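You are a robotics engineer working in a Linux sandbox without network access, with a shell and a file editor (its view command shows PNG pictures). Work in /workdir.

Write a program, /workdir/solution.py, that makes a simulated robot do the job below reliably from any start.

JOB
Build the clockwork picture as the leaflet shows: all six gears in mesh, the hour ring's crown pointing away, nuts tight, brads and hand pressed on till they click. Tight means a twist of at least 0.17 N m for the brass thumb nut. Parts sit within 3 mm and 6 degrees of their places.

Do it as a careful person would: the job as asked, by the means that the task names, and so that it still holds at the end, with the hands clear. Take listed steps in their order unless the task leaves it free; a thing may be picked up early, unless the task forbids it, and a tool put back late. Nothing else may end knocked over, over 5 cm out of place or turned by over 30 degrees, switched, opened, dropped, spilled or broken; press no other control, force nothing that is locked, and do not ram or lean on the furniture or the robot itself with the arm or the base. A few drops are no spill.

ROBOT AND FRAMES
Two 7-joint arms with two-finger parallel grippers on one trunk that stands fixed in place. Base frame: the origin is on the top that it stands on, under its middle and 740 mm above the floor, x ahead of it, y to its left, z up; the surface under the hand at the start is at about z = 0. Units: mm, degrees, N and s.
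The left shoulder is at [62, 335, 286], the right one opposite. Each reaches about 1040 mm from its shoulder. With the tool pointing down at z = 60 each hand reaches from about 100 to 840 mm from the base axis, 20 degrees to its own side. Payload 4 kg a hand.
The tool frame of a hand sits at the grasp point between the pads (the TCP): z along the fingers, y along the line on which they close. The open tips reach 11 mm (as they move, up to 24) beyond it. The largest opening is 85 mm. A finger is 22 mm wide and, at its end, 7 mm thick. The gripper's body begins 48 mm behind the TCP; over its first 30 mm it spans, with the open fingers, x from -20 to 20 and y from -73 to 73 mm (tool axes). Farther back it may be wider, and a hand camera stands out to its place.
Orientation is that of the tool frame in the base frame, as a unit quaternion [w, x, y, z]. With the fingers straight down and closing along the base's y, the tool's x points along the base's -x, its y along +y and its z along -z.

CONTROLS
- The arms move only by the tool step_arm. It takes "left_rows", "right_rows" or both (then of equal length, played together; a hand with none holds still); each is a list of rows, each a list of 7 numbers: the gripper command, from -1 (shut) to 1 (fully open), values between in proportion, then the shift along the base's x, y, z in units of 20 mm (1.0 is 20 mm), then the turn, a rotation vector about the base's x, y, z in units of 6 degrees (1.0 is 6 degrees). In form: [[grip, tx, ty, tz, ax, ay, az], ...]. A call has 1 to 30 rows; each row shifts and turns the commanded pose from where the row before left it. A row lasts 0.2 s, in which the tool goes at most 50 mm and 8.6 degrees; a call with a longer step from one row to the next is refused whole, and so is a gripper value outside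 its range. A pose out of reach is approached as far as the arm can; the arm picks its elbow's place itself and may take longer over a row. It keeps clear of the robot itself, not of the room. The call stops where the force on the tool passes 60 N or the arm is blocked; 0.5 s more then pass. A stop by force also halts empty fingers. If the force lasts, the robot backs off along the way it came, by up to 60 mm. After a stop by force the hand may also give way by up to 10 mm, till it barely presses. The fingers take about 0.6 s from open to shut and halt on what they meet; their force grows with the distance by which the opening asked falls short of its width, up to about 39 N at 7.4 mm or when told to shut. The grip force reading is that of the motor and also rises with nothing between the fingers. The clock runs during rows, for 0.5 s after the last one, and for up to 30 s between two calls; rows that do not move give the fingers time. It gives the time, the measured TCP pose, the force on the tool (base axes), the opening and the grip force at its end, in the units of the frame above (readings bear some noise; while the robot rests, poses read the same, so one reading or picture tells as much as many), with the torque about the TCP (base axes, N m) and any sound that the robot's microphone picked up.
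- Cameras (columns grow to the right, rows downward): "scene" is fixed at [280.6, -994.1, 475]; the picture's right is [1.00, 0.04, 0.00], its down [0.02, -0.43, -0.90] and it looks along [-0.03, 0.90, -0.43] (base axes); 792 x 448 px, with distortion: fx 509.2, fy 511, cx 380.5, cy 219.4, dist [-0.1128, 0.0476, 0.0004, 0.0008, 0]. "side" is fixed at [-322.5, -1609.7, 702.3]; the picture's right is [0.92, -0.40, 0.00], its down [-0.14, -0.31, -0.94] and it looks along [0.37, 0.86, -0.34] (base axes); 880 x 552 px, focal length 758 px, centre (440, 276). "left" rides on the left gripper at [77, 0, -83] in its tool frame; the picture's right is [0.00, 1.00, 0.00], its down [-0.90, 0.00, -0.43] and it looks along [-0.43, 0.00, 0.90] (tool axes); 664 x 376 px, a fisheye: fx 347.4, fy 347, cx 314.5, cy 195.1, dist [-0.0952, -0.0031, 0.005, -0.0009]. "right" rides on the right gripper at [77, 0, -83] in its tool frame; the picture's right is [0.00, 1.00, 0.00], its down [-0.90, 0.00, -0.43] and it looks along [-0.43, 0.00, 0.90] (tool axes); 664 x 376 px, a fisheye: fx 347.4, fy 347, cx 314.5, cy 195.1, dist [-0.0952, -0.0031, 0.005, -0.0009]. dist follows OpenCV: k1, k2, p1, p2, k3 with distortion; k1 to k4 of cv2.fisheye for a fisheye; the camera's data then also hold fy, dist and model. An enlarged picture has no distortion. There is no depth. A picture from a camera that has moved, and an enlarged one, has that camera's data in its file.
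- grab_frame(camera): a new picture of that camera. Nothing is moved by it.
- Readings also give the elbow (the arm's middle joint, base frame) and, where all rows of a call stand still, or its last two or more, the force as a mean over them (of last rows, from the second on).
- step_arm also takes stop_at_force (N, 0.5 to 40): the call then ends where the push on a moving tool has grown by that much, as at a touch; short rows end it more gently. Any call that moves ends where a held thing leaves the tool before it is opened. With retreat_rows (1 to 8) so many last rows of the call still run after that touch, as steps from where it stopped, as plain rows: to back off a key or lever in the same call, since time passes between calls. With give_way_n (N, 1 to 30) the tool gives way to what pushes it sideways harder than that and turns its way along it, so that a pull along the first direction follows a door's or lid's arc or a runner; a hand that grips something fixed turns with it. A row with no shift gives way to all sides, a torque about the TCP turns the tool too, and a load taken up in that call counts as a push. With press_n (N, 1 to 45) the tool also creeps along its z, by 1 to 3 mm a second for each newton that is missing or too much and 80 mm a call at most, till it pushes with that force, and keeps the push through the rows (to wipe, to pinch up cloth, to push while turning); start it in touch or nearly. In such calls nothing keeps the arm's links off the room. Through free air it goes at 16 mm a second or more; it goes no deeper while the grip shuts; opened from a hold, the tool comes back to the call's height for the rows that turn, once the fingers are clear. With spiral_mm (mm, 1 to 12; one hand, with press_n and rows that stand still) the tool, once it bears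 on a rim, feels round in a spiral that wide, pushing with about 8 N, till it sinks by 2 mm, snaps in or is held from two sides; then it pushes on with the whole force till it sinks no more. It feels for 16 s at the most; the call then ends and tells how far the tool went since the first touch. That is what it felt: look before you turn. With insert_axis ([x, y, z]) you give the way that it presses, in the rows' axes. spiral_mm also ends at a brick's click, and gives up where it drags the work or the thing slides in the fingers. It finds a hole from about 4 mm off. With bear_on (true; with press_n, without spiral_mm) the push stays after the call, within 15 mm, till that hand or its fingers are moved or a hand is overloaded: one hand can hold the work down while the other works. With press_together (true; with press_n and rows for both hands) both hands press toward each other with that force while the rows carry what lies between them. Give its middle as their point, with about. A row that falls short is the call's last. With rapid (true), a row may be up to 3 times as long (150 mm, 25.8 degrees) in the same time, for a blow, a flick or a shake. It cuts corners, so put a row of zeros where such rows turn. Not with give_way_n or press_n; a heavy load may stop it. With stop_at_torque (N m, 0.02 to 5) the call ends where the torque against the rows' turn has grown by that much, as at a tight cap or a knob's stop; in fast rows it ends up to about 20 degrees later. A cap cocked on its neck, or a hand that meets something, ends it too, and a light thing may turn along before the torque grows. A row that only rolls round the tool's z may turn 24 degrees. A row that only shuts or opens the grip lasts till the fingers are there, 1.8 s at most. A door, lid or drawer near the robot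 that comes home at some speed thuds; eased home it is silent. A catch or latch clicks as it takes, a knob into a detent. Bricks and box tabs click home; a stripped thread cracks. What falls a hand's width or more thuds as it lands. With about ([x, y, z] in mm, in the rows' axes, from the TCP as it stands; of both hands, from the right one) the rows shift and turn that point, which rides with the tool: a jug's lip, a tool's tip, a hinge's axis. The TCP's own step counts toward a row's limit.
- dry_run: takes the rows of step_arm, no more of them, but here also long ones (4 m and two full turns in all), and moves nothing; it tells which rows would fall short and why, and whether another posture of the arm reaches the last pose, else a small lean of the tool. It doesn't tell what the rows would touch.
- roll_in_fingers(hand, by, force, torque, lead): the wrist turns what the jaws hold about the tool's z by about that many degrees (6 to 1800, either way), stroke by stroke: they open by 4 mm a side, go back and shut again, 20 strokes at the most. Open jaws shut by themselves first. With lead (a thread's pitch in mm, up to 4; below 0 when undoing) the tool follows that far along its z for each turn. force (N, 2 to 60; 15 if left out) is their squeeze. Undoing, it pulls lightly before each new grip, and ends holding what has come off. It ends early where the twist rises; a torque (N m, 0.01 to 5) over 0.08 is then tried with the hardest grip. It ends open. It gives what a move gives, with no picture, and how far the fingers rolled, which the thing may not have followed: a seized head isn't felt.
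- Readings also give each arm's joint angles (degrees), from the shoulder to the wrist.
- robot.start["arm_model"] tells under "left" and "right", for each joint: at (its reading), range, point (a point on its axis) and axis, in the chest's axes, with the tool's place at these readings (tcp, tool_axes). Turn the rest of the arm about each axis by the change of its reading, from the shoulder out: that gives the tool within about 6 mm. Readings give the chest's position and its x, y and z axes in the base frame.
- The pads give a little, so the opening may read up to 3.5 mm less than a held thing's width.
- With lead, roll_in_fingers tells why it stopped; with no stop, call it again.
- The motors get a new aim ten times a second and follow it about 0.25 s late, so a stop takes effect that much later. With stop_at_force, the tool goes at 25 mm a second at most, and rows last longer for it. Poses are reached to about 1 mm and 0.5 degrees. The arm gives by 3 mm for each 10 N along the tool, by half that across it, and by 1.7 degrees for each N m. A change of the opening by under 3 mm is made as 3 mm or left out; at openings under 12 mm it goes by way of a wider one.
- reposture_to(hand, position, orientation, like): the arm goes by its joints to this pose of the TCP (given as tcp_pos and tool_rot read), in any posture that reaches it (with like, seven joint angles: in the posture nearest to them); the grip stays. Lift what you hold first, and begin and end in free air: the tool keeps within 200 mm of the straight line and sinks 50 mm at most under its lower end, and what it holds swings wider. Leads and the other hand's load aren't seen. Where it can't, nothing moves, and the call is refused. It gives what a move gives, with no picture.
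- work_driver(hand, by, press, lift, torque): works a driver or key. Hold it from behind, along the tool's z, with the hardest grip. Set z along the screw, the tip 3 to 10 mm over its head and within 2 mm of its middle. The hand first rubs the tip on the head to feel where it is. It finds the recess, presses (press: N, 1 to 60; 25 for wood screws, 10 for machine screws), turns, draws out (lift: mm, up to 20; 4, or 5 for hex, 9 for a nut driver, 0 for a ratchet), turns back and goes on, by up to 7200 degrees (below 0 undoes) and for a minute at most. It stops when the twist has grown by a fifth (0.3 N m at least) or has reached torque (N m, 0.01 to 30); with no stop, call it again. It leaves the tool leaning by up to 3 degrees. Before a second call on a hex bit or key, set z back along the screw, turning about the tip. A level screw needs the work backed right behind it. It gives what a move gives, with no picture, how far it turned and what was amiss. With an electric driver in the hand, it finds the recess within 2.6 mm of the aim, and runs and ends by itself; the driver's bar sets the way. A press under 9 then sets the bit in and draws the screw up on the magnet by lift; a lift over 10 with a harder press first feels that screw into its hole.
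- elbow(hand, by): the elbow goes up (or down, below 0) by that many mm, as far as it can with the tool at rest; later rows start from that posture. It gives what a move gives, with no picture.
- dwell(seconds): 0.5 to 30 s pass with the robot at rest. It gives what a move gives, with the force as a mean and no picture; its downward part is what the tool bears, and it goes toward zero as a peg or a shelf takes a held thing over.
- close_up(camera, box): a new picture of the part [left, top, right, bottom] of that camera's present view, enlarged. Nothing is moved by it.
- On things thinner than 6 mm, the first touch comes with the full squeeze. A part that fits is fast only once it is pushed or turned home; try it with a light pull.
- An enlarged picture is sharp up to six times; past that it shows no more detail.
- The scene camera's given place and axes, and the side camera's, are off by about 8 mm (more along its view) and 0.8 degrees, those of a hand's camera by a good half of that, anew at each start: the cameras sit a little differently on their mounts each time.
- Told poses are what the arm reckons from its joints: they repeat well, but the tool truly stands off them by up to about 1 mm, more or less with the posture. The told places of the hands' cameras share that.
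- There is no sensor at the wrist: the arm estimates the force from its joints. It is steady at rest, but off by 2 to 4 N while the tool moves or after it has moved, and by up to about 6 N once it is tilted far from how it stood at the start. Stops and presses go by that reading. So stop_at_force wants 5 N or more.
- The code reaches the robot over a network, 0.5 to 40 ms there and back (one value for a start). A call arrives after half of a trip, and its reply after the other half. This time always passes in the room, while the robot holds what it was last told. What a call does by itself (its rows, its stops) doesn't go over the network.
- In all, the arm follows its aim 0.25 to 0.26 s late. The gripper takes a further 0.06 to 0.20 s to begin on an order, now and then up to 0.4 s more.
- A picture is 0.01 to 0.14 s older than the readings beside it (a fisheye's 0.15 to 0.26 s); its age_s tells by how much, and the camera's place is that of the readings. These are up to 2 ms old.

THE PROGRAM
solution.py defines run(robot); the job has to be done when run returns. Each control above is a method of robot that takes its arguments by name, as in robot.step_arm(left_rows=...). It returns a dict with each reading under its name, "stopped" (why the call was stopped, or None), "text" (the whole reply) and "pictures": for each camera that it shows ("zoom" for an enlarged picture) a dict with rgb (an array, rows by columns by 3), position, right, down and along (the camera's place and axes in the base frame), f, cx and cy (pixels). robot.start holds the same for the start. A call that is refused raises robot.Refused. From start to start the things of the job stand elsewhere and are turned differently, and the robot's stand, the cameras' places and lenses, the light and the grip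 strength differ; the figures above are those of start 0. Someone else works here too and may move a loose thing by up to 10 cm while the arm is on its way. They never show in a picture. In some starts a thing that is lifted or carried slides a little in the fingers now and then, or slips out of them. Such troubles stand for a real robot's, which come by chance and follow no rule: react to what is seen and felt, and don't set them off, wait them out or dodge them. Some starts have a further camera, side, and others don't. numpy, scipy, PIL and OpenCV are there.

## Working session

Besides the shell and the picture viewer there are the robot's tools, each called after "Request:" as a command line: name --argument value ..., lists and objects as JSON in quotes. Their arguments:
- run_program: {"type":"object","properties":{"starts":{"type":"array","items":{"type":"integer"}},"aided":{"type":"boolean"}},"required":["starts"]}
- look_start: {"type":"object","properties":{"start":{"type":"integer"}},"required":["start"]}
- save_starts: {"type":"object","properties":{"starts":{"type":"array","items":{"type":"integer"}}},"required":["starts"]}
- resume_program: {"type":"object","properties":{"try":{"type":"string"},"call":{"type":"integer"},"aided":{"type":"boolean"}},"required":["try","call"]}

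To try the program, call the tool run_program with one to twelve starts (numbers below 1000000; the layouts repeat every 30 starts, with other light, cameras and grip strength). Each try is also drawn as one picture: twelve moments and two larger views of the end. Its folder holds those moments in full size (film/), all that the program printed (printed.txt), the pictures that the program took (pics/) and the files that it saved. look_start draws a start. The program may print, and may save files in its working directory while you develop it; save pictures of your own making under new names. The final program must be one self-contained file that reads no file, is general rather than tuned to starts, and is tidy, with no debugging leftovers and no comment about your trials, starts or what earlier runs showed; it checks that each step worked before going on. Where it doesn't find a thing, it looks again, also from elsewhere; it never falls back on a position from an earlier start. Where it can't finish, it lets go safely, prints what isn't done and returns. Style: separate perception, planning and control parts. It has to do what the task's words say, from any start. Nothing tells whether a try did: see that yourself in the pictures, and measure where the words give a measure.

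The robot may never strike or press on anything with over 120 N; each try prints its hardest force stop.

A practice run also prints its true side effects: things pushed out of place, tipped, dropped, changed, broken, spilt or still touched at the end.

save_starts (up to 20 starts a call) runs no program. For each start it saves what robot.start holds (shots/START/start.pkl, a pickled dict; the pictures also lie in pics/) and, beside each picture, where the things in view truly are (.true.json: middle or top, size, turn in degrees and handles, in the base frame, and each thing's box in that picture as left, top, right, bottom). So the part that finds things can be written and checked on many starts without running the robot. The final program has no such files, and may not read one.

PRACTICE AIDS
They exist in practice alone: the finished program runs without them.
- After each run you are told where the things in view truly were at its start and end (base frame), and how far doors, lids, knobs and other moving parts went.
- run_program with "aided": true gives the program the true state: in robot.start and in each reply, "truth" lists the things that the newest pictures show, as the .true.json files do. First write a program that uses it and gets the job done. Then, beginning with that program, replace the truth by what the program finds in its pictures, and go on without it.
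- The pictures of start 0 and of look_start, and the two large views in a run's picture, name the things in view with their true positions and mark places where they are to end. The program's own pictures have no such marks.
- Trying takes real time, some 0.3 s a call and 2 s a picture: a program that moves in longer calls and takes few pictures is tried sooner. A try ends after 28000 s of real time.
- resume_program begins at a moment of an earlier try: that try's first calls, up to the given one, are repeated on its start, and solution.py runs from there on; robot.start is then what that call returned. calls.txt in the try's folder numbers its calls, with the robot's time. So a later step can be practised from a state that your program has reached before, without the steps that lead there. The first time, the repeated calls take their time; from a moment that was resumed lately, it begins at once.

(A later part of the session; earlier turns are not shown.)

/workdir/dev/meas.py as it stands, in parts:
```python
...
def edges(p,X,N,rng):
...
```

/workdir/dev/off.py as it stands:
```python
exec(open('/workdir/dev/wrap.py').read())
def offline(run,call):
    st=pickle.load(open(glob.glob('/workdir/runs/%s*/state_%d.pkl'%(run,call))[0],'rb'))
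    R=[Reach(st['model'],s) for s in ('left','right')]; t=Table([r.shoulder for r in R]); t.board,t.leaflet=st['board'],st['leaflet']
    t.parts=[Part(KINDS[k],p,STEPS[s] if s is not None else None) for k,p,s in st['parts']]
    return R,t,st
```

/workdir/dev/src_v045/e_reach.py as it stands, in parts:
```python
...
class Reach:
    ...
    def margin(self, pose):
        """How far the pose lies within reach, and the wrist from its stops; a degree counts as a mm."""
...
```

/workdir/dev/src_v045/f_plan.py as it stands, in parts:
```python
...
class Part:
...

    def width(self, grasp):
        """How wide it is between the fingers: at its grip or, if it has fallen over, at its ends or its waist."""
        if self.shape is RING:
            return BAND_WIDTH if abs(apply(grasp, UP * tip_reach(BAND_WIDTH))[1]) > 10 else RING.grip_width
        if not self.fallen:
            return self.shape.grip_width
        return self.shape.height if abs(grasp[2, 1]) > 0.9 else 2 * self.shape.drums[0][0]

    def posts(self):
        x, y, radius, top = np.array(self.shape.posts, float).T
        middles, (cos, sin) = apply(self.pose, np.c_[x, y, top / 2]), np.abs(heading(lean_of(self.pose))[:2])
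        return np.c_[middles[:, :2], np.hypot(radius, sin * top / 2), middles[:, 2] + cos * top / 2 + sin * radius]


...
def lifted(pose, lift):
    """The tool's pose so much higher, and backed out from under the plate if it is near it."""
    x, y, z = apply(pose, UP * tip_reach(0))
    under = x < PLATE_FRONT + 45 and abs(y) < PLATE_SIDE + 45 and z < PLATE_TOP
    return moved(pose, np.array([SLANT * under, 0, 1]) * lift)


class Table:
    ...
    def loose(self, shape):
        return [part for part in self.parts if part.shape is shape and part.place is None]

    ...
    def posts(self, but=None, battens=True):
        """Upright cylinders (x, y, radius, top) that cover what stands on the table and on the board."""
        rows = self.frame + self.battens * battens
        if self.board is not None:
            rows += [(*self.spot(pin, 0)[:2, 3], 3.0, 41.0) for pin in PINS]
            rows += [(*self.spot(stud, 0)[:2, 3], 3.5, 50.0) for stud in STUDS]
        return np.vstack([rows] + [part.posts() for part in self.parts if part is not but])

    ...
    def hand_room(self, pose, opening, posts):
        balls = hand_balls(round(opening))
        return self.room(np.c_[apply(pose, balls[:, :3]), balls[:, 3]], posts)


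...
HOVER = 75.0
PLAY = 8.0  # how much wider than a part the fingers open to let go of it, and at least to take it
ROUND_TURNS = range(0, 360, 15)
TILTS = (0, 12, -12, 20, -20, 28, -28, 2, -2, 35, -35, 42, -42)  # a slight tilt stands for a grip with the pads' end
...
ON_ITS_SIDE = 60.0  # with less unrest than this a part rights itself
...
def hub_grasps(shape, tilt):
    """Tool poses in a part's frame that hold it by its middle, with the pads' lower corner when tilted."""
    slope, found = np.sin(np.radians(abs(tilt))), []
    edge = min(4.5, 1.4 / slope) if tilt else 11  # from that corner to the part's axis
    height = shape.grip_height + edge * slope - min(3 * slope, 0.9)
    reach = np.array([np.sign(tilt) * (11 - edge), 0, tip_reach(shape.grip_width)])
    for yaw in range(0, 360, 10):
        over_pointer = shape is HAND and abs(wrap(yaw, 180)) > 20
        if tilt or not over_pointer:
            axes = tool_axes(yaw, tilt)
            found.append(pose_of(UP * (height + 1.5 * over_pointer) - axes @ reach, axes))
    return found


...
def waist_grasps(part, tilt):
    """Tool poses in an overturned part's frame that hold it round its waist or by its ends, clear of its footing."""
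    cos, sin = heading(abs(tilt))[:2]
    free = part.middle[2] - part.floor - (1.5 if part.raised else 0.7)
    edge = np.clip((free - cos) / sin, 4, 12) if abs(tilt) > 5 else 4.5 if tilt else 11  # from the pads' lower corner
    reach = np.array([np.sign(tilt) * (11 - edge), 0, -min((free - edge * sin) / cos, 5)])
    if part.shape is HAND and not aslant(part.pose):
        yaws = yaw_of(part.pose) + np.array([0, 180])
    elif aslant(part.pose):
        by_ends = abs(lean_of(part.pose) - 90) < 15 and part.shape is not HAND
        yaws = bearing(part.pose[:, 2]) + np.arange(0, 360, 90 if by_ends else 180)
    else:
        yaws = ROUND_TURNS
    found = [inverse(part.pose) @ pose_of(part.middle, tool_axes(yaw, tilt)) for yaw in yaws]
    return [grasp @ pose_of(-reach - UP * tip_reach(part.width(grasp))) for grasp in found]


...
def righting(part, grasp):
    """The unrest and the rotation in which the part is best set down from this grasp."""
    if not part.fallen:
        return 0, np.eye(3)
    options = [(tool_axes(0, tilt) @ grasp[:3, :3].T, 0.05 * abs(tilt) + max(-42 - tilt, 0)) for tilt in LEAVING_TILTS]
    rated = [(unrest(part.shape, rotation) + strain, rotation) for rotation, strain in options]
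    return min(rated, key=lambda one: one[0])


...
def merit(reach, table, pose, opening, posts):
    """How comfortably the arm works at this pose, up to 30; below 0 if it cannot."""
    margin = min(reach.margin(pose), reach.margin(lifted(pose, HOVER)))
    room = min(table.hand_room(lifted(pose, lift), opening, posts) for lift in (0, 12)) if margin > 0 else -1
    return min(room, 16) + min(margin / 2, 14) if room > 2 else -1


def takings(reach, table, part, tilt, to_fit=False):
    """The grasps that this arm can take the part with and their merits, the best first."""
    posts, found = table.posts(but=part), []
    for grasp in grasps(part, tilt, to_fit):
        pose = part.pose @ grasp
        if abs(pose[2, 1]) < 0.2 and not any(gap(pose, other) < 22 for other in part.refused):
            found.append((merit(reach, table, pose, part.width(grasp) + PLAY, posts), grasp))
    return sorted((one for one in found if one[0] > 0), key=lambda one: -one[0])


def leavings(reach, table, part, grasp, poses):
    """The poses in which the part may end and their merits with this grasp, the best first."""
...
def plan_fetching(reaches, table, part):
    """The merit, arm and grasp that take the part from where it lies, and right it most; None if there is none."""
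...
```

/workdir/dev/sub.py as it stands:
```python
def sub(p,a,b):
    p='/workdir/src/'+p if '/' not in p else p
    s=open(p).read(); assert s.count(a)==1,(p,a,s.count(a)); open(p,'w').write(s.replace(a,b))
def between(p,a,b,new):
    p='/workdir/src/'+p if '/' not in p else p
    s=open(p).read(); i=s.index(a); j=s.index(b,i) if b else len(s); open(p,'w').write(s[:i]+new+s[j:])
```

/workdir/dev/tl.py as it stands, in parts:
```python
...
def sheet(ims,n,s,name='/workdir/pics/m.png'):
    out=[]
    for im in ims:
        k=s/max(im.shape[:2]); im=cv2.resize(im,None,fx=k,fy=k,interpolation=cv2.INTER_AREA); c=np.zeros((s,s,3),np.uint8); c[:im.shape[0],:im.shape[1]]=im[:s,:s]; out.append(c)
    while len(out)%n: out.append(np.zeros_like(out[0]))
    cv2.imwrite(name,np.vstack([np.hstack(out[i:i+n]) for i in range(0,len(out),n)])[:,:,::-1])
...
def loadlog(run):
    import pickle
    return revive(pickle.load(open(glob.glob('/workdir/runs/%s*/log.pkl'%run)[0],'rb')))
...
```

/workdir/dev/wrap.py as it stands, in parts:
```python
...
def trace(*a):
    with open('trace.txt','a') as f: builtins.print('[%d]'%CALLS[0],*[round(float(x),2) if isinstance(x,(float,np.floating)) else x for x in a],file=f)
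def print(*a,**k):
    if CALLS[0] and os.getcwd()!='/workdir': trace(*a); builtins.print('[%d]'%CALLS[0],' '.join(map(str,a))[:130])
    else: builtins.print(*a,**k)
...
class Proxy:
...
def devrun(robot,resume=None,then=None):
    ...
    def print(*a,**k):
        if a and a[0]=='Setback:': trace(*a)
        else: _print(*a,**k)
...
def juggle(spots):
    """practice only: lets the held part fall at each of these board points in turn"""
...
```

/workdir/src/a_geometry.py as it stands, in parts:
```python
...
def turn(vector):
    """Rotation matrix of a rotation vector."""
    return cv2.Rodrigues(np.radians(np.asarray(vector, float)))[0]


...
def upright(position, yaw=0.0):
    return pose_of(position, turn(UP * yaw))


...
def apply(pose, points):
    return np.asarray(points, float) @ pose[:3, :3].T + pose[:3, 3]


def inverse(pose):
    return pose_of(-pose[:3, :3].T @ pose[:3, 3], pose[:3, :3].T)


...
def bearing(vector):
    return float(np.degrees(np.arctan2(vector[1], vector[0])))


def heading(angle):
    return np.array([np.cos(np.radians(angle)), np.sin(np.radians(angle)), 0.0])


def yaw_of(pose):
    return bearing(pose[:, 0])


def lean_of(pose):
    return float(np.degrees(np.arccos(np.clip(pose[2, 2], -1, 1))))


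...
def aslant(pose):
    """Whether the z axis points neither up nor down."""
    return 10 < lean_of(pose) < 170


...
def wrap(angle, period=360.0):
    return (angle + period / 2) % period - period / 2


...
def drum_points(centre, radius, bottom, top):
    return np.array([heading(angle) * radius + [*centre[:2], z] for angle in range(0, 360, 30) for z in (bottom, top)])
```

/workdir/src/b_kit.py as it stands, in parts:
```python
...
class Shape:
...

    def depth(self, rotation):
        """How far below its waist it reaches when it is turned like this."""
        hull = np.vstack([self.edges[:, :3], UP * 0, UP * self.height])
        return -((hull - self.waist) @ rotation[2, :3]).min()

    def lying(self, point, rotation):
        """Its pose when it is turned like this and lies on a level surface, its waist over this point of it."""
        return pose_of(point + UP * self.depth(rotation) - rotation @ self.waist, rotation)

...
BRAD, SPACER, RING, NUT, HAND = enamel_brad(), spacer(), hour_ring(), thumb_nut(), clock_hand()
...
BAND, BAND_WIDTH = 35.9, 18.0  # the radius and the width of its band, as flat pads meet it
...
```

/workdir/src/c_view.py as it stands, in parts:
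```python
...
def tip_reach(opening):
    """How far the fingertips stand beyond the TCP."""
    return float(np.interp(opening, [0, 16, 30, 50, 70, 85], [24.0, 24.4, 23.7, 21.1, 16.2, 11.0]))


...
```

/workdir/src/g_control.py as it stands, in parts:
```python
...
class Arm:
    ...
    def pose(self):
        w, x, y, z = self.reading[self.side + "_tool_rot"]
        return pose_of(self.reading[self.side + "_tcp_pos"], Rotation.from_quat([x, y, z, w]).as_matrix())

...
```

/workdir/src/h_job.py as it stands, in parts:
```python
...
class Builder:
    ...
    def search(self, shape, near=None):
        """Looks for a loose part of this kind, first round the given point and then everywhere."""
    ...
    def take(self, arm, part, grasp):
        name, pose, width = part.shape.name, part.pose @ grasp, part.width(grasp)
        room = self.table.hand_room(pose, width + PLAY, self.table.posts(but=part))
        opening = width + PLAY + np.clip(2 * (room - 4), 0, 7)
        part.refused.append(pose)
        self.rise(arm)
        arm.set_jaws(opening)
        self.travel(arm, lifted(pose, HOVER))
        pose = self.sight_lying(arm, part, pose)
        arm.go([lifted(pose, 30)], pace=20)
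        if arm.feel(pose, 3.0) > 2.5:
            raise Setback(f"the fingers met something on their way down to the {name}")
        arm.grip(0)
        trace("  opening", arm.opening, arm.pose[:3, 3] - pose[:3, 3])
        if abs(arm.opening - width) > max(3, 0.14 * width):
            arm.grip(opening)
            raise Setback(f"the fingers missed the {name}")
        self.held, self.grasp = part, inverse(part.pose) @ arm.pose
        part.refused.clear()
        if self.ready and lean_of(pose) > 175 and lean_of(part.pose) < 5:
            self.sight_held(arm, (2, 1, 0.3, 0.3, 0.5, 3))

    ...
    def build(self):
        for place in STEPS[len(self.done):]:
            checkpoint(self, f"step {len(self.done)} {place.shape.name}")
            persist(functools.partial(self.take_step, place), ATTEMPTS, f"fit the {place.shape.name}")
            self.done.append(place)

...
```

View /workdir/pics/m.png

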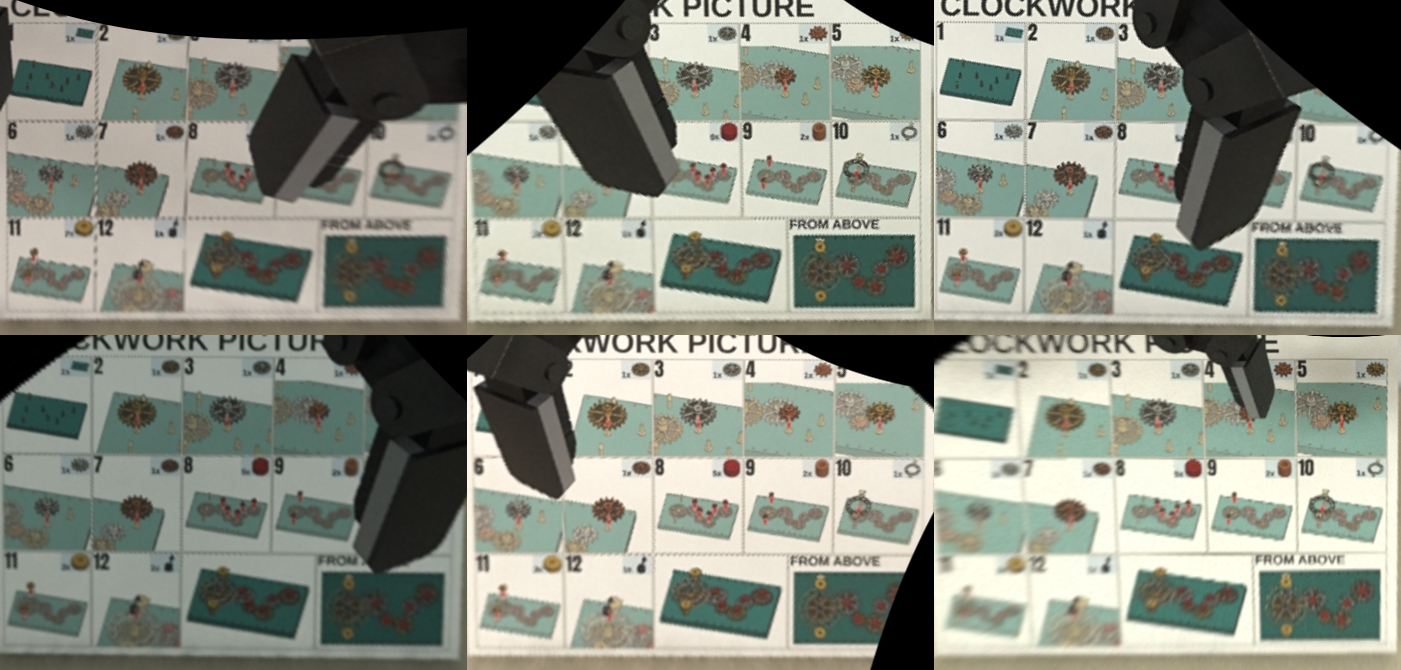

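```bash
cd /workdir && cat runs/*/printed.txt | grep -o "row [0-9]* (.* hand): the held thing\|slipped out.*" | sed 's/(.*//' | sort | uniq -c | sort -k3 -n | tr '\n' ';'; echo; for r in 045_start130 046_start151 046_start167 046_start157; do echo $r; grep "== step 1[1346]" runs/$r/trace.txt; done
```

```text
      1 slipped out of the fingers;      2 row 3 ;      6 row 4 ;      9 row 5 ;      9 row 6 ;      2 row 7 ;      1 row 8 ;      2 row 12 ;      3 row 13 ;      1 row 18 ;      1 row 19 ;      1 row 23 ;
045_start130
[337] == step 11 copper spacer t 594.0
[372] == step 13 hour ring t 656.9
[388] == step 14 brass thumb nut t 683.0
[439] == step 16 clock hand t 1186.1
046_start151
[359] == step 11 copper spacer t 616.5
[395] == step 13 hour ring t 686.4
[411] == step 14 brass thumb nut t 710.5
[469] == step 16 clock hand t 1291.9
046_start167
[394] == step 11 copper spacer t 742.8
[431] == step 13 hour ring t 812.5
[447] == step 14 brass thumb nut t 837.8
[500] == step 16 clock hand t 1322.7
046_start157
[367] == step 11 copper spacer t 707.2
[404] == step 13 hour ring t 781.3
[421] == step 14 brass thumb nut t 812.6
[472] == step 16 clock hand t 1299.5
```

```bash
cd /workdir && cat > solution.py <<'E'
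exec(open('/workdir/dev/wrap.py').read())
ATTEMPTS=30
def run(robot):
    def then(b):
        global STEPS
        STEPS=STEPS[:15]; b.build()
    rng=np.random.default_rng(1)
    juggle([(*np.round(rng.uniform(-1,1,2)*(BOARD_HALF+20)),0) for _ in range(9)])
    devrun(robot,('045_start130',388),then)
E
```

```text
(no output)
```

Request:
resume_program --try "045_start130" --call 388 --aided true

```text
start 130: the program ran to its end; ended at 1511 s after 419 calls; force stops 0; side effects: none; picture: runs/047_start130/film.png
truly, at the start (base frame, mm): largest brass gear middle [541.0, 382.0, 14.0], turned 171.0 degrees; large pewter gear middle [157.0, -350.0, 7.0], turned 171.0 degrees; smallest copper gear middle [448.0, 456.0, 7.0], turned -172.0 degrees; medium brass gear middle [108.0, -64.0, 7.0], turned -47.0 degrees; small pewter gear middle [280.0, -299.0, 7.0], turned -40.0 degrees; broad copper gear middle [342.0, -208.0, 7.0], turned 90.0 degrees; copper spacer middle [378.0, 252.0, 7.0], turned 111.0 degrees; copper spacer middle [129.0, 174.0, 7.0], turned -58.0 degrees; hour ring middle [263.0, 304.0, 12.0], turned 1.0 degrees; enamel brad middle [399.0, -403.0, 6.0], turned -37.0 degrees; enamel brad middle [453.0, -344.0, 6.0], turned 173.0 degrees; enamel brad middle [428.0, -229.0, 6.0], turned 152.0 degrees; enamel brad middle [161.0, -269.0, 6.0], turned 55.0 degrees; enamel brad middle [150.0, 111.0, 6.0], turned -79.0 degrees; brass thumb nut middle [182.0, 24.0, 7.0], turned 67.0 degrees; brass thumb nut middle [122.0, 227.0, 7.0], turned 123.0 degrees
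truly, at the end (base frame, mm): largest brass gear middle [316.0, 72.0, 34.0], turned 90.0 degrees; large pewter gear middle [327.0, 15.0, 27.0], turned 84.0 degrees; smallest copper gear middle [292.0, -10.0, 27.0], turned 140.0 degrees; medium brass gear middle [283.0, -45.0, 27.0], turned -88.0 degrees; small pewter gear middle [321.0, -58.0, 27.0], turned 79.0 degrees; broad copper gear middle [347.0, -91.0, 27.0], turned 108.0 degrees; copper spacer middle [369.0, 72.0, 25.0], turned 25.0 degrees; copper spacer middle [262.0, 72.0, 25.0], turned -101.0 degrees; hour ring middle [322.0, 72.0, 35.0], turned -90.0 degrees; enamel brad middle [327.0, 15.0, 40.0], turned -75.0 degrees; enamel brad middle [283.0, -45.0, 40.0], turned -30.0 degrees; enamel brad middle [292.0, -9.0, 40.0], turned -75.0 degrees; enamel brad middle [347.0, -91.0, 40.0], turned 15.0 degrees; enamel brad middle [321.0, -57.0, 40.0], turned -45.0 degrees; brass thumb nut middle [64.0, -17.0, 13.0], turned 122.0 degrees; brass thumb nut middle [58.0, 9.0, 12.0], turned 13.0 degrees
[401] INJECT brass thumb nut 2.0 135.0 0
[401] Setback: injected
[417] INJECT brass thumb nut -71.0 135.0 0
[417] Setback: injected
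[427] Setback: the brass thumb nut was not where it had been
[475] INJECT brass thumb nut -38.0 -23.0 0
[475] Setback: injected
[559] INJECT brass thumb nut 66.0 -27.0 0
[559] Setback: injected
[577] INJECT brass thumb nut 10.0 -142.0 0
[577] Setback: injected
[624] INJECT brass thumb nut 51.0 11.0 0
[624] Setback: injected
[639] INJECT brass thumb nut -34.0 87.0 0
[639] Setback: injected
[654] INJECT brass thumb nut -39.0 -14.0 0
[654] Setback: injected
[669] Setback: the brass thumb nut is out of reach
[676] Setback: the brass thumb nut is out of reach
[684] Setback: the brass thumb nut is out of reach
[690] Setback: the brass thumb nut is out of reach
[699] Setback: the brass thumb nut is out of reach
[706] Setback: the brass thumb nut is out of reach
[714] Setback: the brass thumb nut is out of reach
[720] Setback: the brass thumb nut is out of reach
[726] Setback: the brass thumb nut is out of reach
[733] Setback: the brass thumb nut is out of reach
[740] Setback: the brass thumb nut is out of reach
[746] Setback: the brass thumb nut is out of reach
[752] Setback: the brass thumb nut is out of reach
[758] Setback: the brass thumb nut is out of reach
[766] Setback: the brass thumb nut is out of reach
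[772] Setback: the brass thumb nut is out of reach
[779] Setback: the brass thumb nut is out of reach
[785] Setback: the brass thumb nut is out of reach
[793] Setback: the brass thumb nut is out of reach
[800] Setback: the brass thumb nut is out of reach
[807] Setback: the brass thumb nut is out of reach
[807] GAVE UP could not fit the brass thumb nut
```

```bash
cd /workdir && grep "INJECT\|blob.*nut\|picked\|resting\|lies" runs/047_start130/trace.txt | cut -c1-150 | head -52; ls runs/047_start130/film
```

```text
[393]   lies brass thumb nut left [182.07  23.66   0.06  -0.     0.02  -8.12] 0.97 0.92 [-68.39 330.31  51.57  80.36   0.01]
[401] INJECT brass thumb nut 2.0 135.0 0
[405]     blob [317. 171.] 15.81 brass thumb nut [ 316.86  171.67   14.13   -9.17 -179.68   -0.83]
[409]   lies brass thumb nut right [121.83 226.68   0.05  -0.     0.02   3.09] 0.97 0.93 [  83.62  559.91   51.56 -100.71    0.  ]
[417] INJECT brass thumb nut -71.0 135.0 0
[421]     blob [248.08 172.71] 16.42 brass thumb nut [245.79 173.4    3.47  -3.65   2.15  -5.09]
[423]   lies brass thumb nut right [244.47 174.67   3.43  -1.85   2.65   1.59] 0.49 0.49 [ 69.16 560.86  54.09  65.71   0.88]
[427]     blob [247.33 174.  ] 15.85 brass thumb nut [245.92 174.12  14.17   7.9  179.81  -0.37]
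[430]   lies brass thumb nut left [ 246.43  175.25   14.25   -7.61 -179.56    1.21] 0.94 0.94 [  6.49 297.39 -29.51  53.51  42.  ]
[433]   resting [ 164.74 -150.37   12.82] 84.82 [ -56.24  662.16  -80.91 -138.76  -54.  ]
[450]     blob [ 165.05 -148.75] 17.25 brass thumb nut [ 172.53 -151.64   12.69 -121.52   23.18  122.38]
[453]   lies brass thumb nut left [ 172.43 -151.66   12.59 -120.9    24.4   123.69] 0.95 0.95 [-95.95 441.54  16.7  -99.1   28.  ]
[456]   resting [ 164.74 -150.37   10.61] 19.57 [ -53.08  529.53  -31.65 -111.92  -42.  ]
[465]     blob [ 170. -150.] 16.49 brass thumb nut [ 169.39 -149.25    0.02    0.      0.01   -6.35]
[467]   lies brass thumb nut left [ 169.3  -149.59    0.06    0.     -0.01   -6.44] 0.98 0.98 [-77.13 491.71  51.57 -59.23  -0.01]
[475] INJECT brass thumb nut -38.0 -23.0 0
[509]     picked [ 57.63  15.94  12.52  60.31  74.82 -60.2 ]
[511]   lies brass thumb nut left [ 316.46  172.05   14.25   -9.14 -179.74    0.74] 0.92 0.92 [  9.62 318.09 -29.57  65.38  42.  ]
[514]   resting [ 464.77 -120.69   12.83] 84.43 [-71.7  676.6  -82.37 116.7  -54.  ]
[532]     blob [ 467.97 -119.18] 16.28 brass thumb nut [ 459.84 -126.06   12.65  -26.81   89.24   44.16]
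[535]   lies brass thumb nut right [ 459.18 -126.22   12.89  -15.79   94.04   55.22] 0.83 0.83 [ 27.34 457.15  55.69  17.72   0.  ]
[538]   resting [165.13 209.63  10.92] 24.47 [  49.48  607.69 -141.33  115.52  -66.  ]
[549]     blob [171.37 209.89] 16.77 brass thumb nut [170.47 208.74   0.02   0.    -0.    -3.67]
[551]   lies brass thumb nut right [170.3  208.5    0.08   0.    -0.02  -3.66] 0.99 0.99 [ 78.4  549.86  51.57  87.93   0.  ]
[559] INJECT brass thumb nut 66.0 -27.0 0
[567]     picked [380.51 -27.67  18.02  -0.02  -0.     1.66]
[569]   lies brass thumb nut right [380.71 -27.65  18.08  -0.02  -0.01   1.57] 0.99 0.99 [ 43.32 440.67  69.57  98.35   0.01]
[577] INJECT brass thumb nut 10.0 -142.0 0
[581]     blob [ 325.14 -170.  ] 16.72 brass thumb nut [ 324.03 -171.23   14.16   -5.57 -179.41    0.61]
[583]   lies brass thumb nut right [ 324.16 -171.4    14.44   -5.53 -179.68   -1.11] 0.92 0.92 [ -9.36 325.05 -29.54 -65.64  42.  ]
[586]   resting [225.1  179.57  12.82] 84.88 [ 101.89  520.46  -81.78 -101.89  -54.  ]
[597]     blob [228.14 178.43] 15.68 brass thumb nut [217.79 179.32  12.56   0.37  90.12   0.34]
[601]   lies brass thumb nut left [218.58 180.02  12.53   3.19  89.67   3.04] 0.94 0.94 [-21.27 415.75 -29.57  21.26  42.  ]
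[604]   resting [ 164.77 -120.37    9.32] 5.41 [-101.9   518.33  -31.02  116.9   -42.  ]
[614]     blob [ 165.   -121.75] 16.52 brass thumb nut [ 164.74 -120.69    0.02    0.      0.      3.41]
[616]   lies brass thumb nut left [ 164.77 -120.42    0.07    0.01   -0.01    3.44] 0.98 0.98 [-76.91 462.85  51.57 -49.68   0.  ]
[624] INJECT brass thumb nut 51.0 11.0 0
[630]     picked [366.96  10.66  19.48   0.87   8.26  -8.07]
[632]   lies brass thumb nut left [366.34  10.57  19.68  -0.6   11.88  -7.71] 0.97 0.86 [-42.73 483.31  67.49  34.62   8.3 ]
[639] INJECT brass thumb nut -34.0 87.0 0
[643]     blob [242. 161.] 18.36 brass thumb nut [240.36 160.19   0.02   0.    -0.     1.02]
[646]   lies brass thumb nut right [238.92 159.78   0.04  -0.    -0.01   0.85] 0.98 0.98 [ 69.78 522.24  51.57  31.24  -0.  ]
[654] INJECT brass thumb nut -39.0 -14.0 0
[662]     picked [  70.01  -13.01   12.73  110.79   37.75 -110.75]
[669]     picked [ 57.35  15.98  12.5   65.96  67.32 -51.49]
[676]     picked [  70.78  -12.73   12.62  109.21   23.5  -103.44]
[684]     picked [ 57.32  15.89  12.52  66.19  67.24 -51.44]
[690]     picked [  70.58  -12.86   12.65  109.2    23.28 -103.05]
[699]     picked [ 57.35  15.86  12.45  65.91  67.01 -51.6 ]
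[706]     picked [  70.96  -12.87   12.63  109.16   23.51 -103.58]
[714]     picked [ 57.58  15.87  12.51  63.53  70.65 -55.19]
[720]     picked [  70.95  -12.87   12.63  109.09   23.48 -103.47]
00_0s.png
01_53s.png
02_119s.png
03_179s.png
04_257s.png
05_371s.png
06_515s.png
07_709s.png
08_978s.png
09_1144s.png
10_1341s.png
11_1511s.png
```

```bash
cd /workdir && cat > dev/t23.py <<'E'
exec(open('/workdir/dev/off.py').read())
for a in sys.argv[1:]: exec(a)
R,t,st=offline('045_start130',388)
t.parts=[p for p in t.parts if p.place]
rng=np.random.default_rng(0)
def against(kind,shape,rot):
    hull=(np.vstack([drum_points((0,0),*d) for d in shape.drums])-shape.waist)@rot.T
    g=rng.uniform(0,6)
    if kind=='mast': n=heading(rng.uniform(-60,60)); p=n*46
    if kind=='base': n=heading(rng.uniform(-100,20)); p=R[0].shoulder*[1,1,0]+n*50
    if kind=='easel': n=-t.leaflet[:3,0]; p=apply(t.leaflet,[-3,rng.uniform(-200,200),0])
    if kind=='board':
        s=rng.choice([-1,1])
        if rng.random()<.6: y=rng.uniform(-130,130); n=np.array([s,0,0.]); p=apply(t.board,[s*(90 if abs(y)<70 else 80),y,-18])
        else: x=rng.uniform(-80,80); n=np.array([0,s,0.]); p=apply(t.board,[x,s*(140 if abs(x)<50 else 130),-18])
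    return shape.lying(p+n*(g-(hull@n).min()),rot)
for shape,lean in ((NUT,90),(NUT,180),(BRAD,90),(BRAD,180),(SPACER,90),(BRAD,0)):
    out=[]
    for kind in ('mast','base','easel','board'):
        ok=0
        for _ in range(20):
            p=Part(shape,against(kind,shape,turn(UP*rng.uniform(0,360))@turn([0,lean,0]))); t.parts.append(p)
            ok+=plan_fetching(R,t,p) is not None; t.parts.remove(p)
        out.append((kind,ok*5))
    print(shape.name,lean,out)
E
time python dev/t23.py
```

```text
brass thumb nut 90 [('mast', 0), ('base', 0), ('easel', 100), ('board', 45)]
brass thumb nut 180 [('mast', 10), ('base', 15), ('easel', 100), ('board', 95)]
enamel brad 90 [('mast', 0), ('base', 0), ('easel', 100), ('board', 35)]
enamel brad 180 [('mast', 0), ('base', 0), ('easel', 100), ('board', 85)]
copper spacer 90 [('mast', 0), ('base', 0), ('easel', 100), ('board', 30)]
enamel brad 0 [('mast', 0), ('base', 0), ('easel', 100), ('board', 85)]
real	1m31.685s
user	1m31.740s
sys	0m0.064s
```

```bash
cd /workdir && python - <<'E'
exec(open('dev/sub.py').read())
between('f_plan.py','    def width(self, grasp):','    def posts(self):','''    def askew(self, grasp):
        """Whether the pads meet it on its edges, so that it may turn between them."""
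        return self.fallen and 0.1 < abs(grasp[2, 1]) < 0.95

    def width(self, grasp):
        """How wide it is between the fingers: at its grip or, if it has fallen over, at its waist or over all."""
        if self.shape is RING:
            return BAND_WIDTH if abs(apply(grasp, UP * tip_reach(BAND_WIDTH))[1]) > 10 else RING.grip_width
        if not self.fallen:
            return self.shape.grip_width
        return np.ptp(self.shape.hull @ grasp[:3, 1]) if abs(grasp[2, 1]) > 0.1 else 2 * self.shape.drums[0][0]

    def least_width(self, grasp):
        return min(self.width(grasp), self.shape.height) if self.askew(grasp) else self.width(grasp)

''')
sub('b_kit.py','''    def depth(self, rotation):
        """How far below its waist it reaches when it is turned like this."""
        hull = np.vstack([self.edges[:, :3], UP * 0, UP * self.height])
        return -((hull - self.waist) @ rotation[2, :3]).min()
''','''    @functools.cached_property
    def hull(self):
        return np.vstack([self.edges[:, :3], UP * 0, UP * self.height])

    def depth(self, rotation):
        """How far below its waist it reaches when it is turned like this."""
        return -((self.hull - self.waist) @ rotation[2, :3]).min()
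''')
sub('f_plan.py','''        yaws = yaw_of(part.pose) + np.array([0, 180])
    elif aslant(part.pose):
        by_ends = abs(lean_of(part.pose) - 90) < 15 and part.shape is not HAND
        yaws = bearing(part.pose[:, 2]) + np.arange(0, 360, 90 if by_ends else 180)
''','''        yaws = [yaw_of(part.pose) + yaw for yaw in ROUND_TURNS if abs(wrap(yaw, 180)) <= 30]
    elif aslant(part.pose):
        all_round = abs(lean_of(part.pose) - 90) < 15 and part.shape is not HAND
        yaws = bearing(part.pose[:, 2]) + np.arange(0, 360, 22.5 if all_round else 180)
''')
sub('f_plan.py','''that hold it round its waist or by its ends, clear of its footing."""''','''that hold it about its waist, clear of its footing."""''')
sub('f_plan.py','''        return 0, np.eye(3)
''','''        return 0, np.eye(3)
    if part.askew(grasp):
        return 3 * ON_ITS_SIDE, part.pose[:3, :3]
''')
sub('f_plan.py','''key=lambda one: -one[0])


def leavings''','''key=lambda one: (part.askew(one[1]), -one[0]))


def leavings''')
sub('h_job.py','''        if abs(arm.opening - width) > max(3, 0.14 * width):''','''        if max(arm.opening - width, part.least_width(grasp) - arm.opening) > max(3, 0.14 * width):''')
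E
cat > dev/t24.py <<'E'
exec(open('/workdir/dev/off.py').read())
R,t,st=offline('045_start130',388)
t.parts=[p for p in t.parts if p.place]
print([r.shoulder for r in R])
for c,d,angs in ((R[0].shoulder*[1,1,0],60,(-90,-60,-30,0)),(np.zeros(3),58,(0,30,60))):
  for ang in angs:
    p=Part(BRAD,upright(c+heading(ang)*d)); posts=t.posts(); out=[]
    for r in R:
        best=(-999,)
        for tilt in TILTS+(50,-50,58,-58):
            for g in hub_grasps(BRAD,tilt):
                P=p.pose@g; m=min(r.margin(P),r.margin(lifted(P,HOVER)))
                if m>0: best=max(best,(round(min(t.hand_room(lifted(P,l),24,posts) for l in (0,12)),1),round(m),tilt))
        out.append([float(x) for x in best])
    print(d,ang,out)
E
python dev/t24.py; python dev/t23.py
```

```text
[array([ 59.9, 330.1, 285.9]), array([  59.9, -329.9,  285.9])]
60 -90 [[-7.1, 33.0, 58.0], [-11.1, 8.0, 58.0]]
60 -60 [[-3.0, 55.0, 58.0], [-3.0, 14.0, 58.0]]
60 -30 [[-3.0, 85.0, 58.0], [-3.0, 56.0, 58.0]]
60 0 [[-3.0, 92.0, 58.0], [-5.3, 8.0, 58.0]]
58 0 [[-0.8, 65.0, 58.0], [-0.8, 65.0, 58.0]]
58 30 [[0.0, 52.0, 58.0], [0.0, 50.0, 58.0]]
58 60 [[-7.0, 24.0, 58.0], [1.0, 3.0, 58.0]]
brass thumb nut 90 [('mast', 20), ('base', 30), ('easel', 100), ('board', 95)]
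brass thumb nut 180 [('mast', 10), ('base', 15), ('easel', 100), ('board', 95)]
enamel brad 90 [('mast', 5), ('base', 0), ('easel', 100), ('board', 65)]
enamel brad 180 [('mast', 0), ('base', 0), ('easel', 100), ('board', 85)]
copper spacer 90 [('mast', 10), ('base', 0), ('easel', 100), ('board', 95)]
enamel brad 0 [('mast', 0), ('base', 0), ('easel', 100), ('board', 85)]
```

```bash
cd /workdir && cat >> dev/wrap.py <<'E'
def force_askew():
    """practice only: after each injected drop the first grasp of a part on its side is a skewed one"""
    global takings
    flag=[False]; old=takings; oldtake=Builder.take; oldline=Builder.line_up
    def tk(reach,table,part,tilt,to_fit=False):
        r=old(reach,table,part,tilt,to_fit)
        if flag[0] and part.fallen and abs(lean_of(part.pose)-90)<15: r=[x for x in r if part.askew(x[1])]
        return r
    def take(self,arm,part,grasp):
        if part.askew(grasp): flag[0]=False; print('ASKEW',round(grasp[2,1],2),round(part.width(grasp),1))
        oldtake(self,arm,part,grasp)
        if part.askew(grasp): print('  opening',arm.opening)
    def line_up(self,arm,place):
        flag[0]=True; return oldline(self,arm,place)
    takings=tk; Builder.take=take; Builder.line_up=line_up
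E
grep "== step 1[25]" runs/045_start130/trace.txt
cat > solution.py <<'E'
exec(open('/workdir/dev/wrap.py').read())
ATTEMPTS=16
import re as _re
CALL=int(_re.search(r'\[(\d+)\] == step 12',open('/workdir/runs/045_start130/trace.txt').read())[1])
def run(robot):
    def then(b):
        global STEPS
        STEPS=STEPS[:13]; b.build()
    juggle([(-82,100,0),(82,-20,0),(60,133,0),(-83,-30,0),(0,-133,0),(83,100,0),(-30,20,0),(30,-40,0)]); force_askew()
    devrun(robot,('045_start130',CALL),then)
E
```

```text
[354] == step 12 copper spacer t 623.2
[413] == step 15 brass thumb nut t 935.4
```

Request:
resume_program --try "045_start130" --call 354 --aided true

```text
start 130: the program ran to its end; ended at 778 s after 153 calls; force stops 0; side effects: none; picture: runs/048_start130/film.png
truly, at the start (base frame, mm): largest brass gear middle [541.0, 382.0, 14.0], turned 171.0 degrees; large pewter gear middle [157.0, -350.0, 7.0], turned 171.0 degrees; smallest copper gear middle [448.0, 456.0, 7.0], turned -172.0 degrees; medium brass gear middle [108.0, -64.0, 7.0], turned -47.0 degrees; small pewter gear middle [280.0, -299.0, 7.0], turned -40.0 degrees; broad copper gear middle [342.0, -208.0, 7.0], turned 90.0 degrees; copper spacer middle [378.0, 252.0, 7.0], turned 111.0 degrees; copper spacer middle [129.0, 174.0, 7.0], turned -58.0 degrees; hour ring middle [263.0, 304.0, 12.0], turned 1.0 degrees; enamel brad middle [399.0, -403.0, 6.0], turned -37.0 degrees; enamel brad middle [453.0, -344.0, 6.0], turned 173.0 degrees; enamel brad middle [428.0, -229.0, 6.0], turned 152.0 degrees; enamel brad middle [161.0, -269.0, 6.0], turned 55.0 degrees; enamel brad middle [150.0, 111.0, 6.0], turned -79.0 degrees; brass thumb nut middle [182.0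, 24.0, 7.0], turned 67.0 degrees; brass thumb nut middle [122.0, 227.0, 7.0], turned 123.0 degrees
truly, at the end (base frame, mm): largest brass gear middle [316.0, 72.0, 34.0], turned 90.0 degrees; large pewter gear middle [327.0, 15.0, 27.0], turned 85.0 degrees; smallest copper gear middle [292.0, -10.0, 27.0], turned 141.0 degrees; medium brass gear middle [283.0, -45.0, 27.0], turned -88.0 degrees; small pewter gear middle [321.0, -58.0, 27.0], turned 79.0 degrees; broad copper gear middle [347.0, -91.0, 27.0], turned 108.0 degrees; copper spacer middle [369.0, 72.0, 25.0], turned 25.0 degrees; copper spacer middle [229.0, 101.0, 7.0], turned -89.0 degrees; hour ring middle [263.0, 304.0, 12.0], turned 1.0 degrees; enamel brad middle [327.0, 15.0, 40.0], turned -75.0 degrees; enamel brad middle [283.0, -45.0, 40.0], turned -30.0 degrees; enamel brad middle [292.0, -9.0, 40.0], turned -75.0 degrees; enamel brad middle [347.0, -91.0, 40.0], turned 15.0 degrees; enamel brad middle [321.0, -57.0, 40.0], turned -45.0 degrees; brass thumb nut middle [182.0, 24.0, 7.0], turned 67.0 degrees; brass thumb nut middle [122.0, 227.0, 7.0], turned 123.0 degrees
[367] INJECT copper spacer -82 100 0
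[367] Setback: injected
[384] Setback: the copper spacer is out of reach
[396] Setback: the copper spacer is out of reach
[404] Setback: the copper spacer is out of reach
[412] Setback: the copper spacer is out of reach
[420] Setback: the copper spacer is out of reach
[428] Setback: the copper spacer is out of reach
[440] Setback: the copper spacer is out of reach
[447] Setback: the copper spacer is out of reach
[455] Setback: the copper spacer is out of reach
[468] Setback: the copper spacer is out of reach
[476] Setback: the copper spacer is out of reach
[484] Setback: the copper spacer is out of reach
[492] Setback: the copper spacer is out of reach
[500] Setback: the copper spacer is out of reach
[507] Setback: the copper spacer is out of reach
[507] GAVE UP could not fit the copper spacer
```

```bash
cd /workdir && grep "INJECT\|blob.*spacer\|picked\|resting\|lies" runs/048_start130/trace.txt | cut -c1-150 | head -8; cat > dev/t25.py <<'E'
exec(open('/workdir/dev/off.py').read())
L=[l for l in loadlog('048_start130') if l[0]=='pick']
import re
calls=[int(m) for m in re.findall(r'\[(\d+)\]\s+picked',open('/workdir/runs/048_start130/trace.txt').read())]
sheet([l[1].rgb for l in L if l[-1] in calls][:3],3,400)
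E
python dev/t25.py
```

```text
[359]   lies copper spacer right [128.79 173.86  -0.03  -0.     0.02  -2.81] 0.99 0.94 [ 82.16 508.27  51.96 -34.98   0.  ]
[367] INJECT copper spacer -82 100 0
[376]     picked [228.05 100.89  -0.01  -0.02  -0.01   0.  ]
[384]     picked [228.34 100.77  -0.01  -0.02  -0.02   0.  ]
[396]     picked [228.28 100.82  -0.    -0.01  -0.01   0.  ]
[404]     picked [228.13 100.8   -0.01  -0.03  -0.02   0.  ]
[412]     picked [228.13 100.82  -0.    -0.02  -0.02   0.  ]
[420]     picked [228.12 100.8   -0.01  -0.02  -0.01   0.  ]
```

View /workdir/pics/m.png

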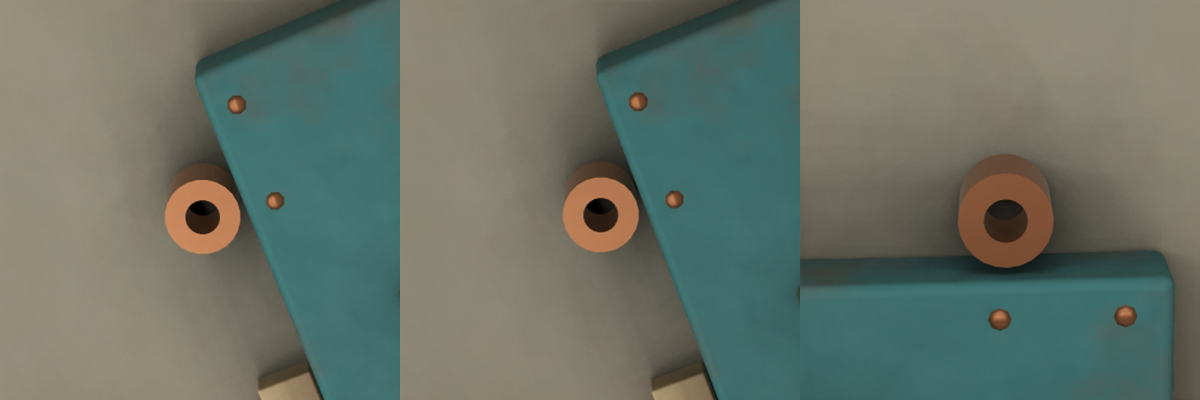

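```bash
cd /workdir && python - <<'E'
exec(open('dev/sub.py').read())
sub('f_plan.py','''    """How comfortably the arm works at this pose, up to 30; below 0 if it cannot."""''','''    """How comfortably the arm works at this pose: up to 30, below 0 if it is tight, below -SLACK if it cannot."""''')
sub('f_plan.py','''if room > 2 else -1
''','''if room > SLACK else room - SLACK
''')
sub('f_plan.py','''ROUND_TURNS = range''','''SLACK = 2.0  # the room that the fingers should have
ROUND_TURNS = range''')
sub('f_plan.py','''    return sorted((one for one in found if one[0] > 0), key=lambda one: (part.askew(one[1]), -one[0]))''','''    found = [one for one in found if one[0] > (0 if to_fit else -SLACK)]
    return sorted(found, key=lambda one: (part.askew(one[1]), -one[0]))''')
sub('f_plan.py',"edge = min(4.5, 1.4 / slope)","edge = min(3.5, 1.4 / slope)")
sub('f_plan.py',"else 4.5 if tilt else 11","else 3.5 if tilt else 11")
E
python dev/t23.py
```

```text
brass thumb nut 90 [('mast', 40), ('base', 60), ('easel', 100), ('board', 100)]
brass thumb nut 180 [('mast', 35), ('base', 50), ('easel', 100), ('board', 100)]
enamel brad 90 [('mast', 15), ('base', 20), ('easel', 100), ('board', 95)]
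enamel brad 180 [('mast', 10), ('base', 0), ('easel', 100), ('board', 90)]
copper spacer 90 [('mast', 20), ('base', 30), ('easel', 100), ('board', 100)]
enamel brad 0 [('mast', 0), ('base', 0), ('easel', 100), ('board', 100)]
```

Request:
resume_program --try "045_start130" --call 354 --aided true

```text
start 130: the program ran to its end; ended at 1091 s after 243 calls; force stops 0; side effects: none; picture: runs/049_start130/film.png
truly, at the start (base frame, mm): largest brass gear middle [541.0, 382.0, 14.0], turned 171.0 degrees; large pewter gear middle [157.0, -350.0, 7.0], turned 171.0 degrees; smallest copper gear middle [448.0, 456.0, 7.0], turned -172.0 degrees; medium brass gear middle [108.0, -64.0, 7.0], turned -47.0 degrees; small pewter gear middle [280.0, -299.0, 7.0], turned -40.0 degrees; broad copper gear middle [342.0, -208.0, 7.0], turned 90.0 degrees; copper spacer middle [378.0, 252.0, 7.0], turned 111.0 degrees; copper spacer middle [129.0, 174.0, 7.0], turned -58.0 degrees; hour ring middle [263.0, 304.0, 12.0], turned 1.0 degrees; enamel brad middle [399.0, -403.0, 6.0], turned -37.0 degrees; enamel brad middle [453.0, -344.0, 6.0], turned 173.0 degrees; enamel brad middle [428.0, -229.0, 6.0], turned 152.0 degrees; enamel brad middle [161.0, -269.0, 6.0], turned 55.0 degrees; enamel brad middle [150.0, 111.0, 6.0], turned -79.0 degrees; brass thumb nut middle [182.0, 24.0, 7.0], turned 67.0 degrees; brass thumb nut middle [122.0, 227.0, 7.0], turned 123.0 degrees
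truly, at the end (base frame, mm): largest brass gear middle [316.0, 72.0, 34.0], turned 90.0 degrees; large pewter gear middle [327.0, 15.0, 27.0], turned 85.0 degrees; smallest copper gear middle [292.0, -10.0, 27.0], turned 141.0 degrees; medium brass gear middle [283.0, -45.0, 27.0], turned -88.0 degrees; small pewter gear middle [321.0, -58.0, 27.0], turned 79.0 degrees; broad copper gear middle [347.0, -91.0, 27.0], turned 108.0 degrees; copper spacer middle [369.0, 72.0, 25.0], turned 25.0 degrees; copper spacer middle [406.0, 103.0, 8.0], turned 89.0 degrees; hour ring middle [263.0, 304.0, 12.0], turned 1.0 degrees; enamel brad middle [327.0, 15.0, 40.0], turned -75.0 degrees; enamel brad middle [283.0, -45.0, 40.0], turned -30.0 degrees; enamel brad middle [292.0, -9.0, 40.0], turned -75.0 degrees; enamel brad middle [347.0, -91.0, 40.0], turned 15.0 degrees; enamel brad middle [321.0, -57.0, 40.0], turned -45.0 degrees; brass thumb nut middle [182.0, 24.0, 7.0], turned 67.0 degrees; brass thumb nut middle [122.0, 227.0, 7.0], turned 123.0 degrees
[367] INJECT copper spacer -82 100 0
[367] Setback: injected
[404] INJECT copper spacer 82 -20 0
[404] Setback: injected
[419] ASKEW 0.38 19.2
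[426]   opening 14.9
[461] INJECT copper spacer 60 133 0
[461] Setback: injected
[477] INJECT copper spacer -83 -30 0
[477] Setback: injected
[481] ASKEW -0.38 19.2
[486]   opening 14.9
[519] INJECT copper spacer 0 -133 0
[519] Setback: injected
[523] ASKEW -0.38 19.2
[528]   opening 14.9
[563] INJECT copper spacer 83 100 0
[563] Setback: injected
[570] Setback: the copper spacer is out of reach
[573] Setback: the copper spacer is out of reach
[576] Setback: the copper spacer is out of reach
[579] Setback: the copper spacer is out of reach
[582] Setback: the copper spacer is out of reach
[585] Setback: the copper spacer is out of reach
[588] Setback: the copper spacer is out of reach
[591] Setback: the copper spacer is out of reach
[594] Setback: the copper spacer is out of reach
[597] Setback: the copper spacer is out of reach
[597] GAVE UP could not fit the copper spacer
```

```bash
cd /workdir && grep "INJECT\|blob.*spacer\|picked\|lies\| board" runs/049_start130/trace.txt | cut -c1-150 | tail -7; cat > dev/t24.py <<'E'
exec(open('/workdir/dev/off.py').read())
R,t,st=offline('049_start130',573)
p=t.loose(SPACER)[0]; print(apply(inverse(t.board),p.middle),lean_of(p.pose),bearing(p.pose[:,2]),six(t.board))
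f=plan_fetching(R,t,p); print(f and (f[0],f[2][2,1]))
posts=t.posts(but=p)
for tilt in (2,-2,12,-12): print(tilt,sorted((round(float(t.hand_room(p.pose@g,p.width(g)+PLAY,posts)),1) for g in waist_grasps(p,tilt)))[-3:])
E
python dev/t24.py
```

```text
[579]     blob [412. 102.] 16.0 copper spacer [ 413.24  102.56    7.5  -126.73    1.26  126.8 ]
[582]     blob [412. 102.] 16.0 copper spacer [399.32 102.87   7.5    0.88  90.    -0.96]
[585]     blob [412. 102.] 16.0 copper spacer [399.32 102.85   7.51   0.89  90.    -0.93]
[588]     blob [412. 102.] 16.0 copper spacer [399.34 102.64   7.5    0.8   89.98  -0.84]
[591]     blob [412. 101.] 17.0 copper spacer [399.41 102.7    7.5    0.92  89.98  -0.93]
[594]     blob [412. 101.] 17.0 copper spacer [ 413.32  102.41    7.51 -126.72    1.22  126.74]
[597]     blob [413. 101.] 17.03 copper spacer [ 413.34  102.39    7.5  -126.74    1.33  126.64]
[ 90.74 102.5  -10.49] 89.99461596884223 -1.104278732701843 [315.43   0.29  18.     0.     0.    -0.06]
(np.float64(-46.982161331982795), np.float64(-5.144521898018571e-16))
2 [-2.1, -1.2, 5.7]
-2 [-2.1, -1.2, 5.7]
12 [-10.2, -8.2, -4.0]
-12 [-7.6, -4.0, -1.2]
```

```bash
cd /workdir && sed -i 's/r=\[x for x in r if part.askew(x\[1\])\]/r=[x for x in r if part.askew(x[1])] or r*(tilt in (2,-2))/' dev/wrap.py && cat >> dev/wrap.py <<'E'
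def until_stuck(n=3):
    """practice only: ends a drop test once a part is out of reach n times running"""
    old=Builder.choose; count=[0]
    def choose(self,place):
        global ATTEMPTS
        count[0]+=1
        if count[0]>n: raise KeyboardInterrupt
        r=old(self,place); count[0]=0; return r
    Builder.choose=choose
def drop_test(robot,run,call,steps,seed,count,margin=20):
    global ATTEMPTS
    ATTEMPTS=4*count
    def then(b):
        global STEPS
        STEPS=STEPS[:steps]
        try: b.build()
        except KeyboardInterrupt: print('STUCK')
    rng=np.random.default_rng(seed); until_stuck()
    juggle([(*np.round(rng.uniform(-1,1,2)*(BOARD_HALF+margin)),0) for _ in range(count)])
    devrun(robot,(run,call),then)
E
cat > solution.py <<'E'
exec(open('/workdir/dev/wrap.py').read())
def run(robot):
    drop_test(robot,'045_start130',439,17,2,10,5)
E
```

```text
(no output)
```

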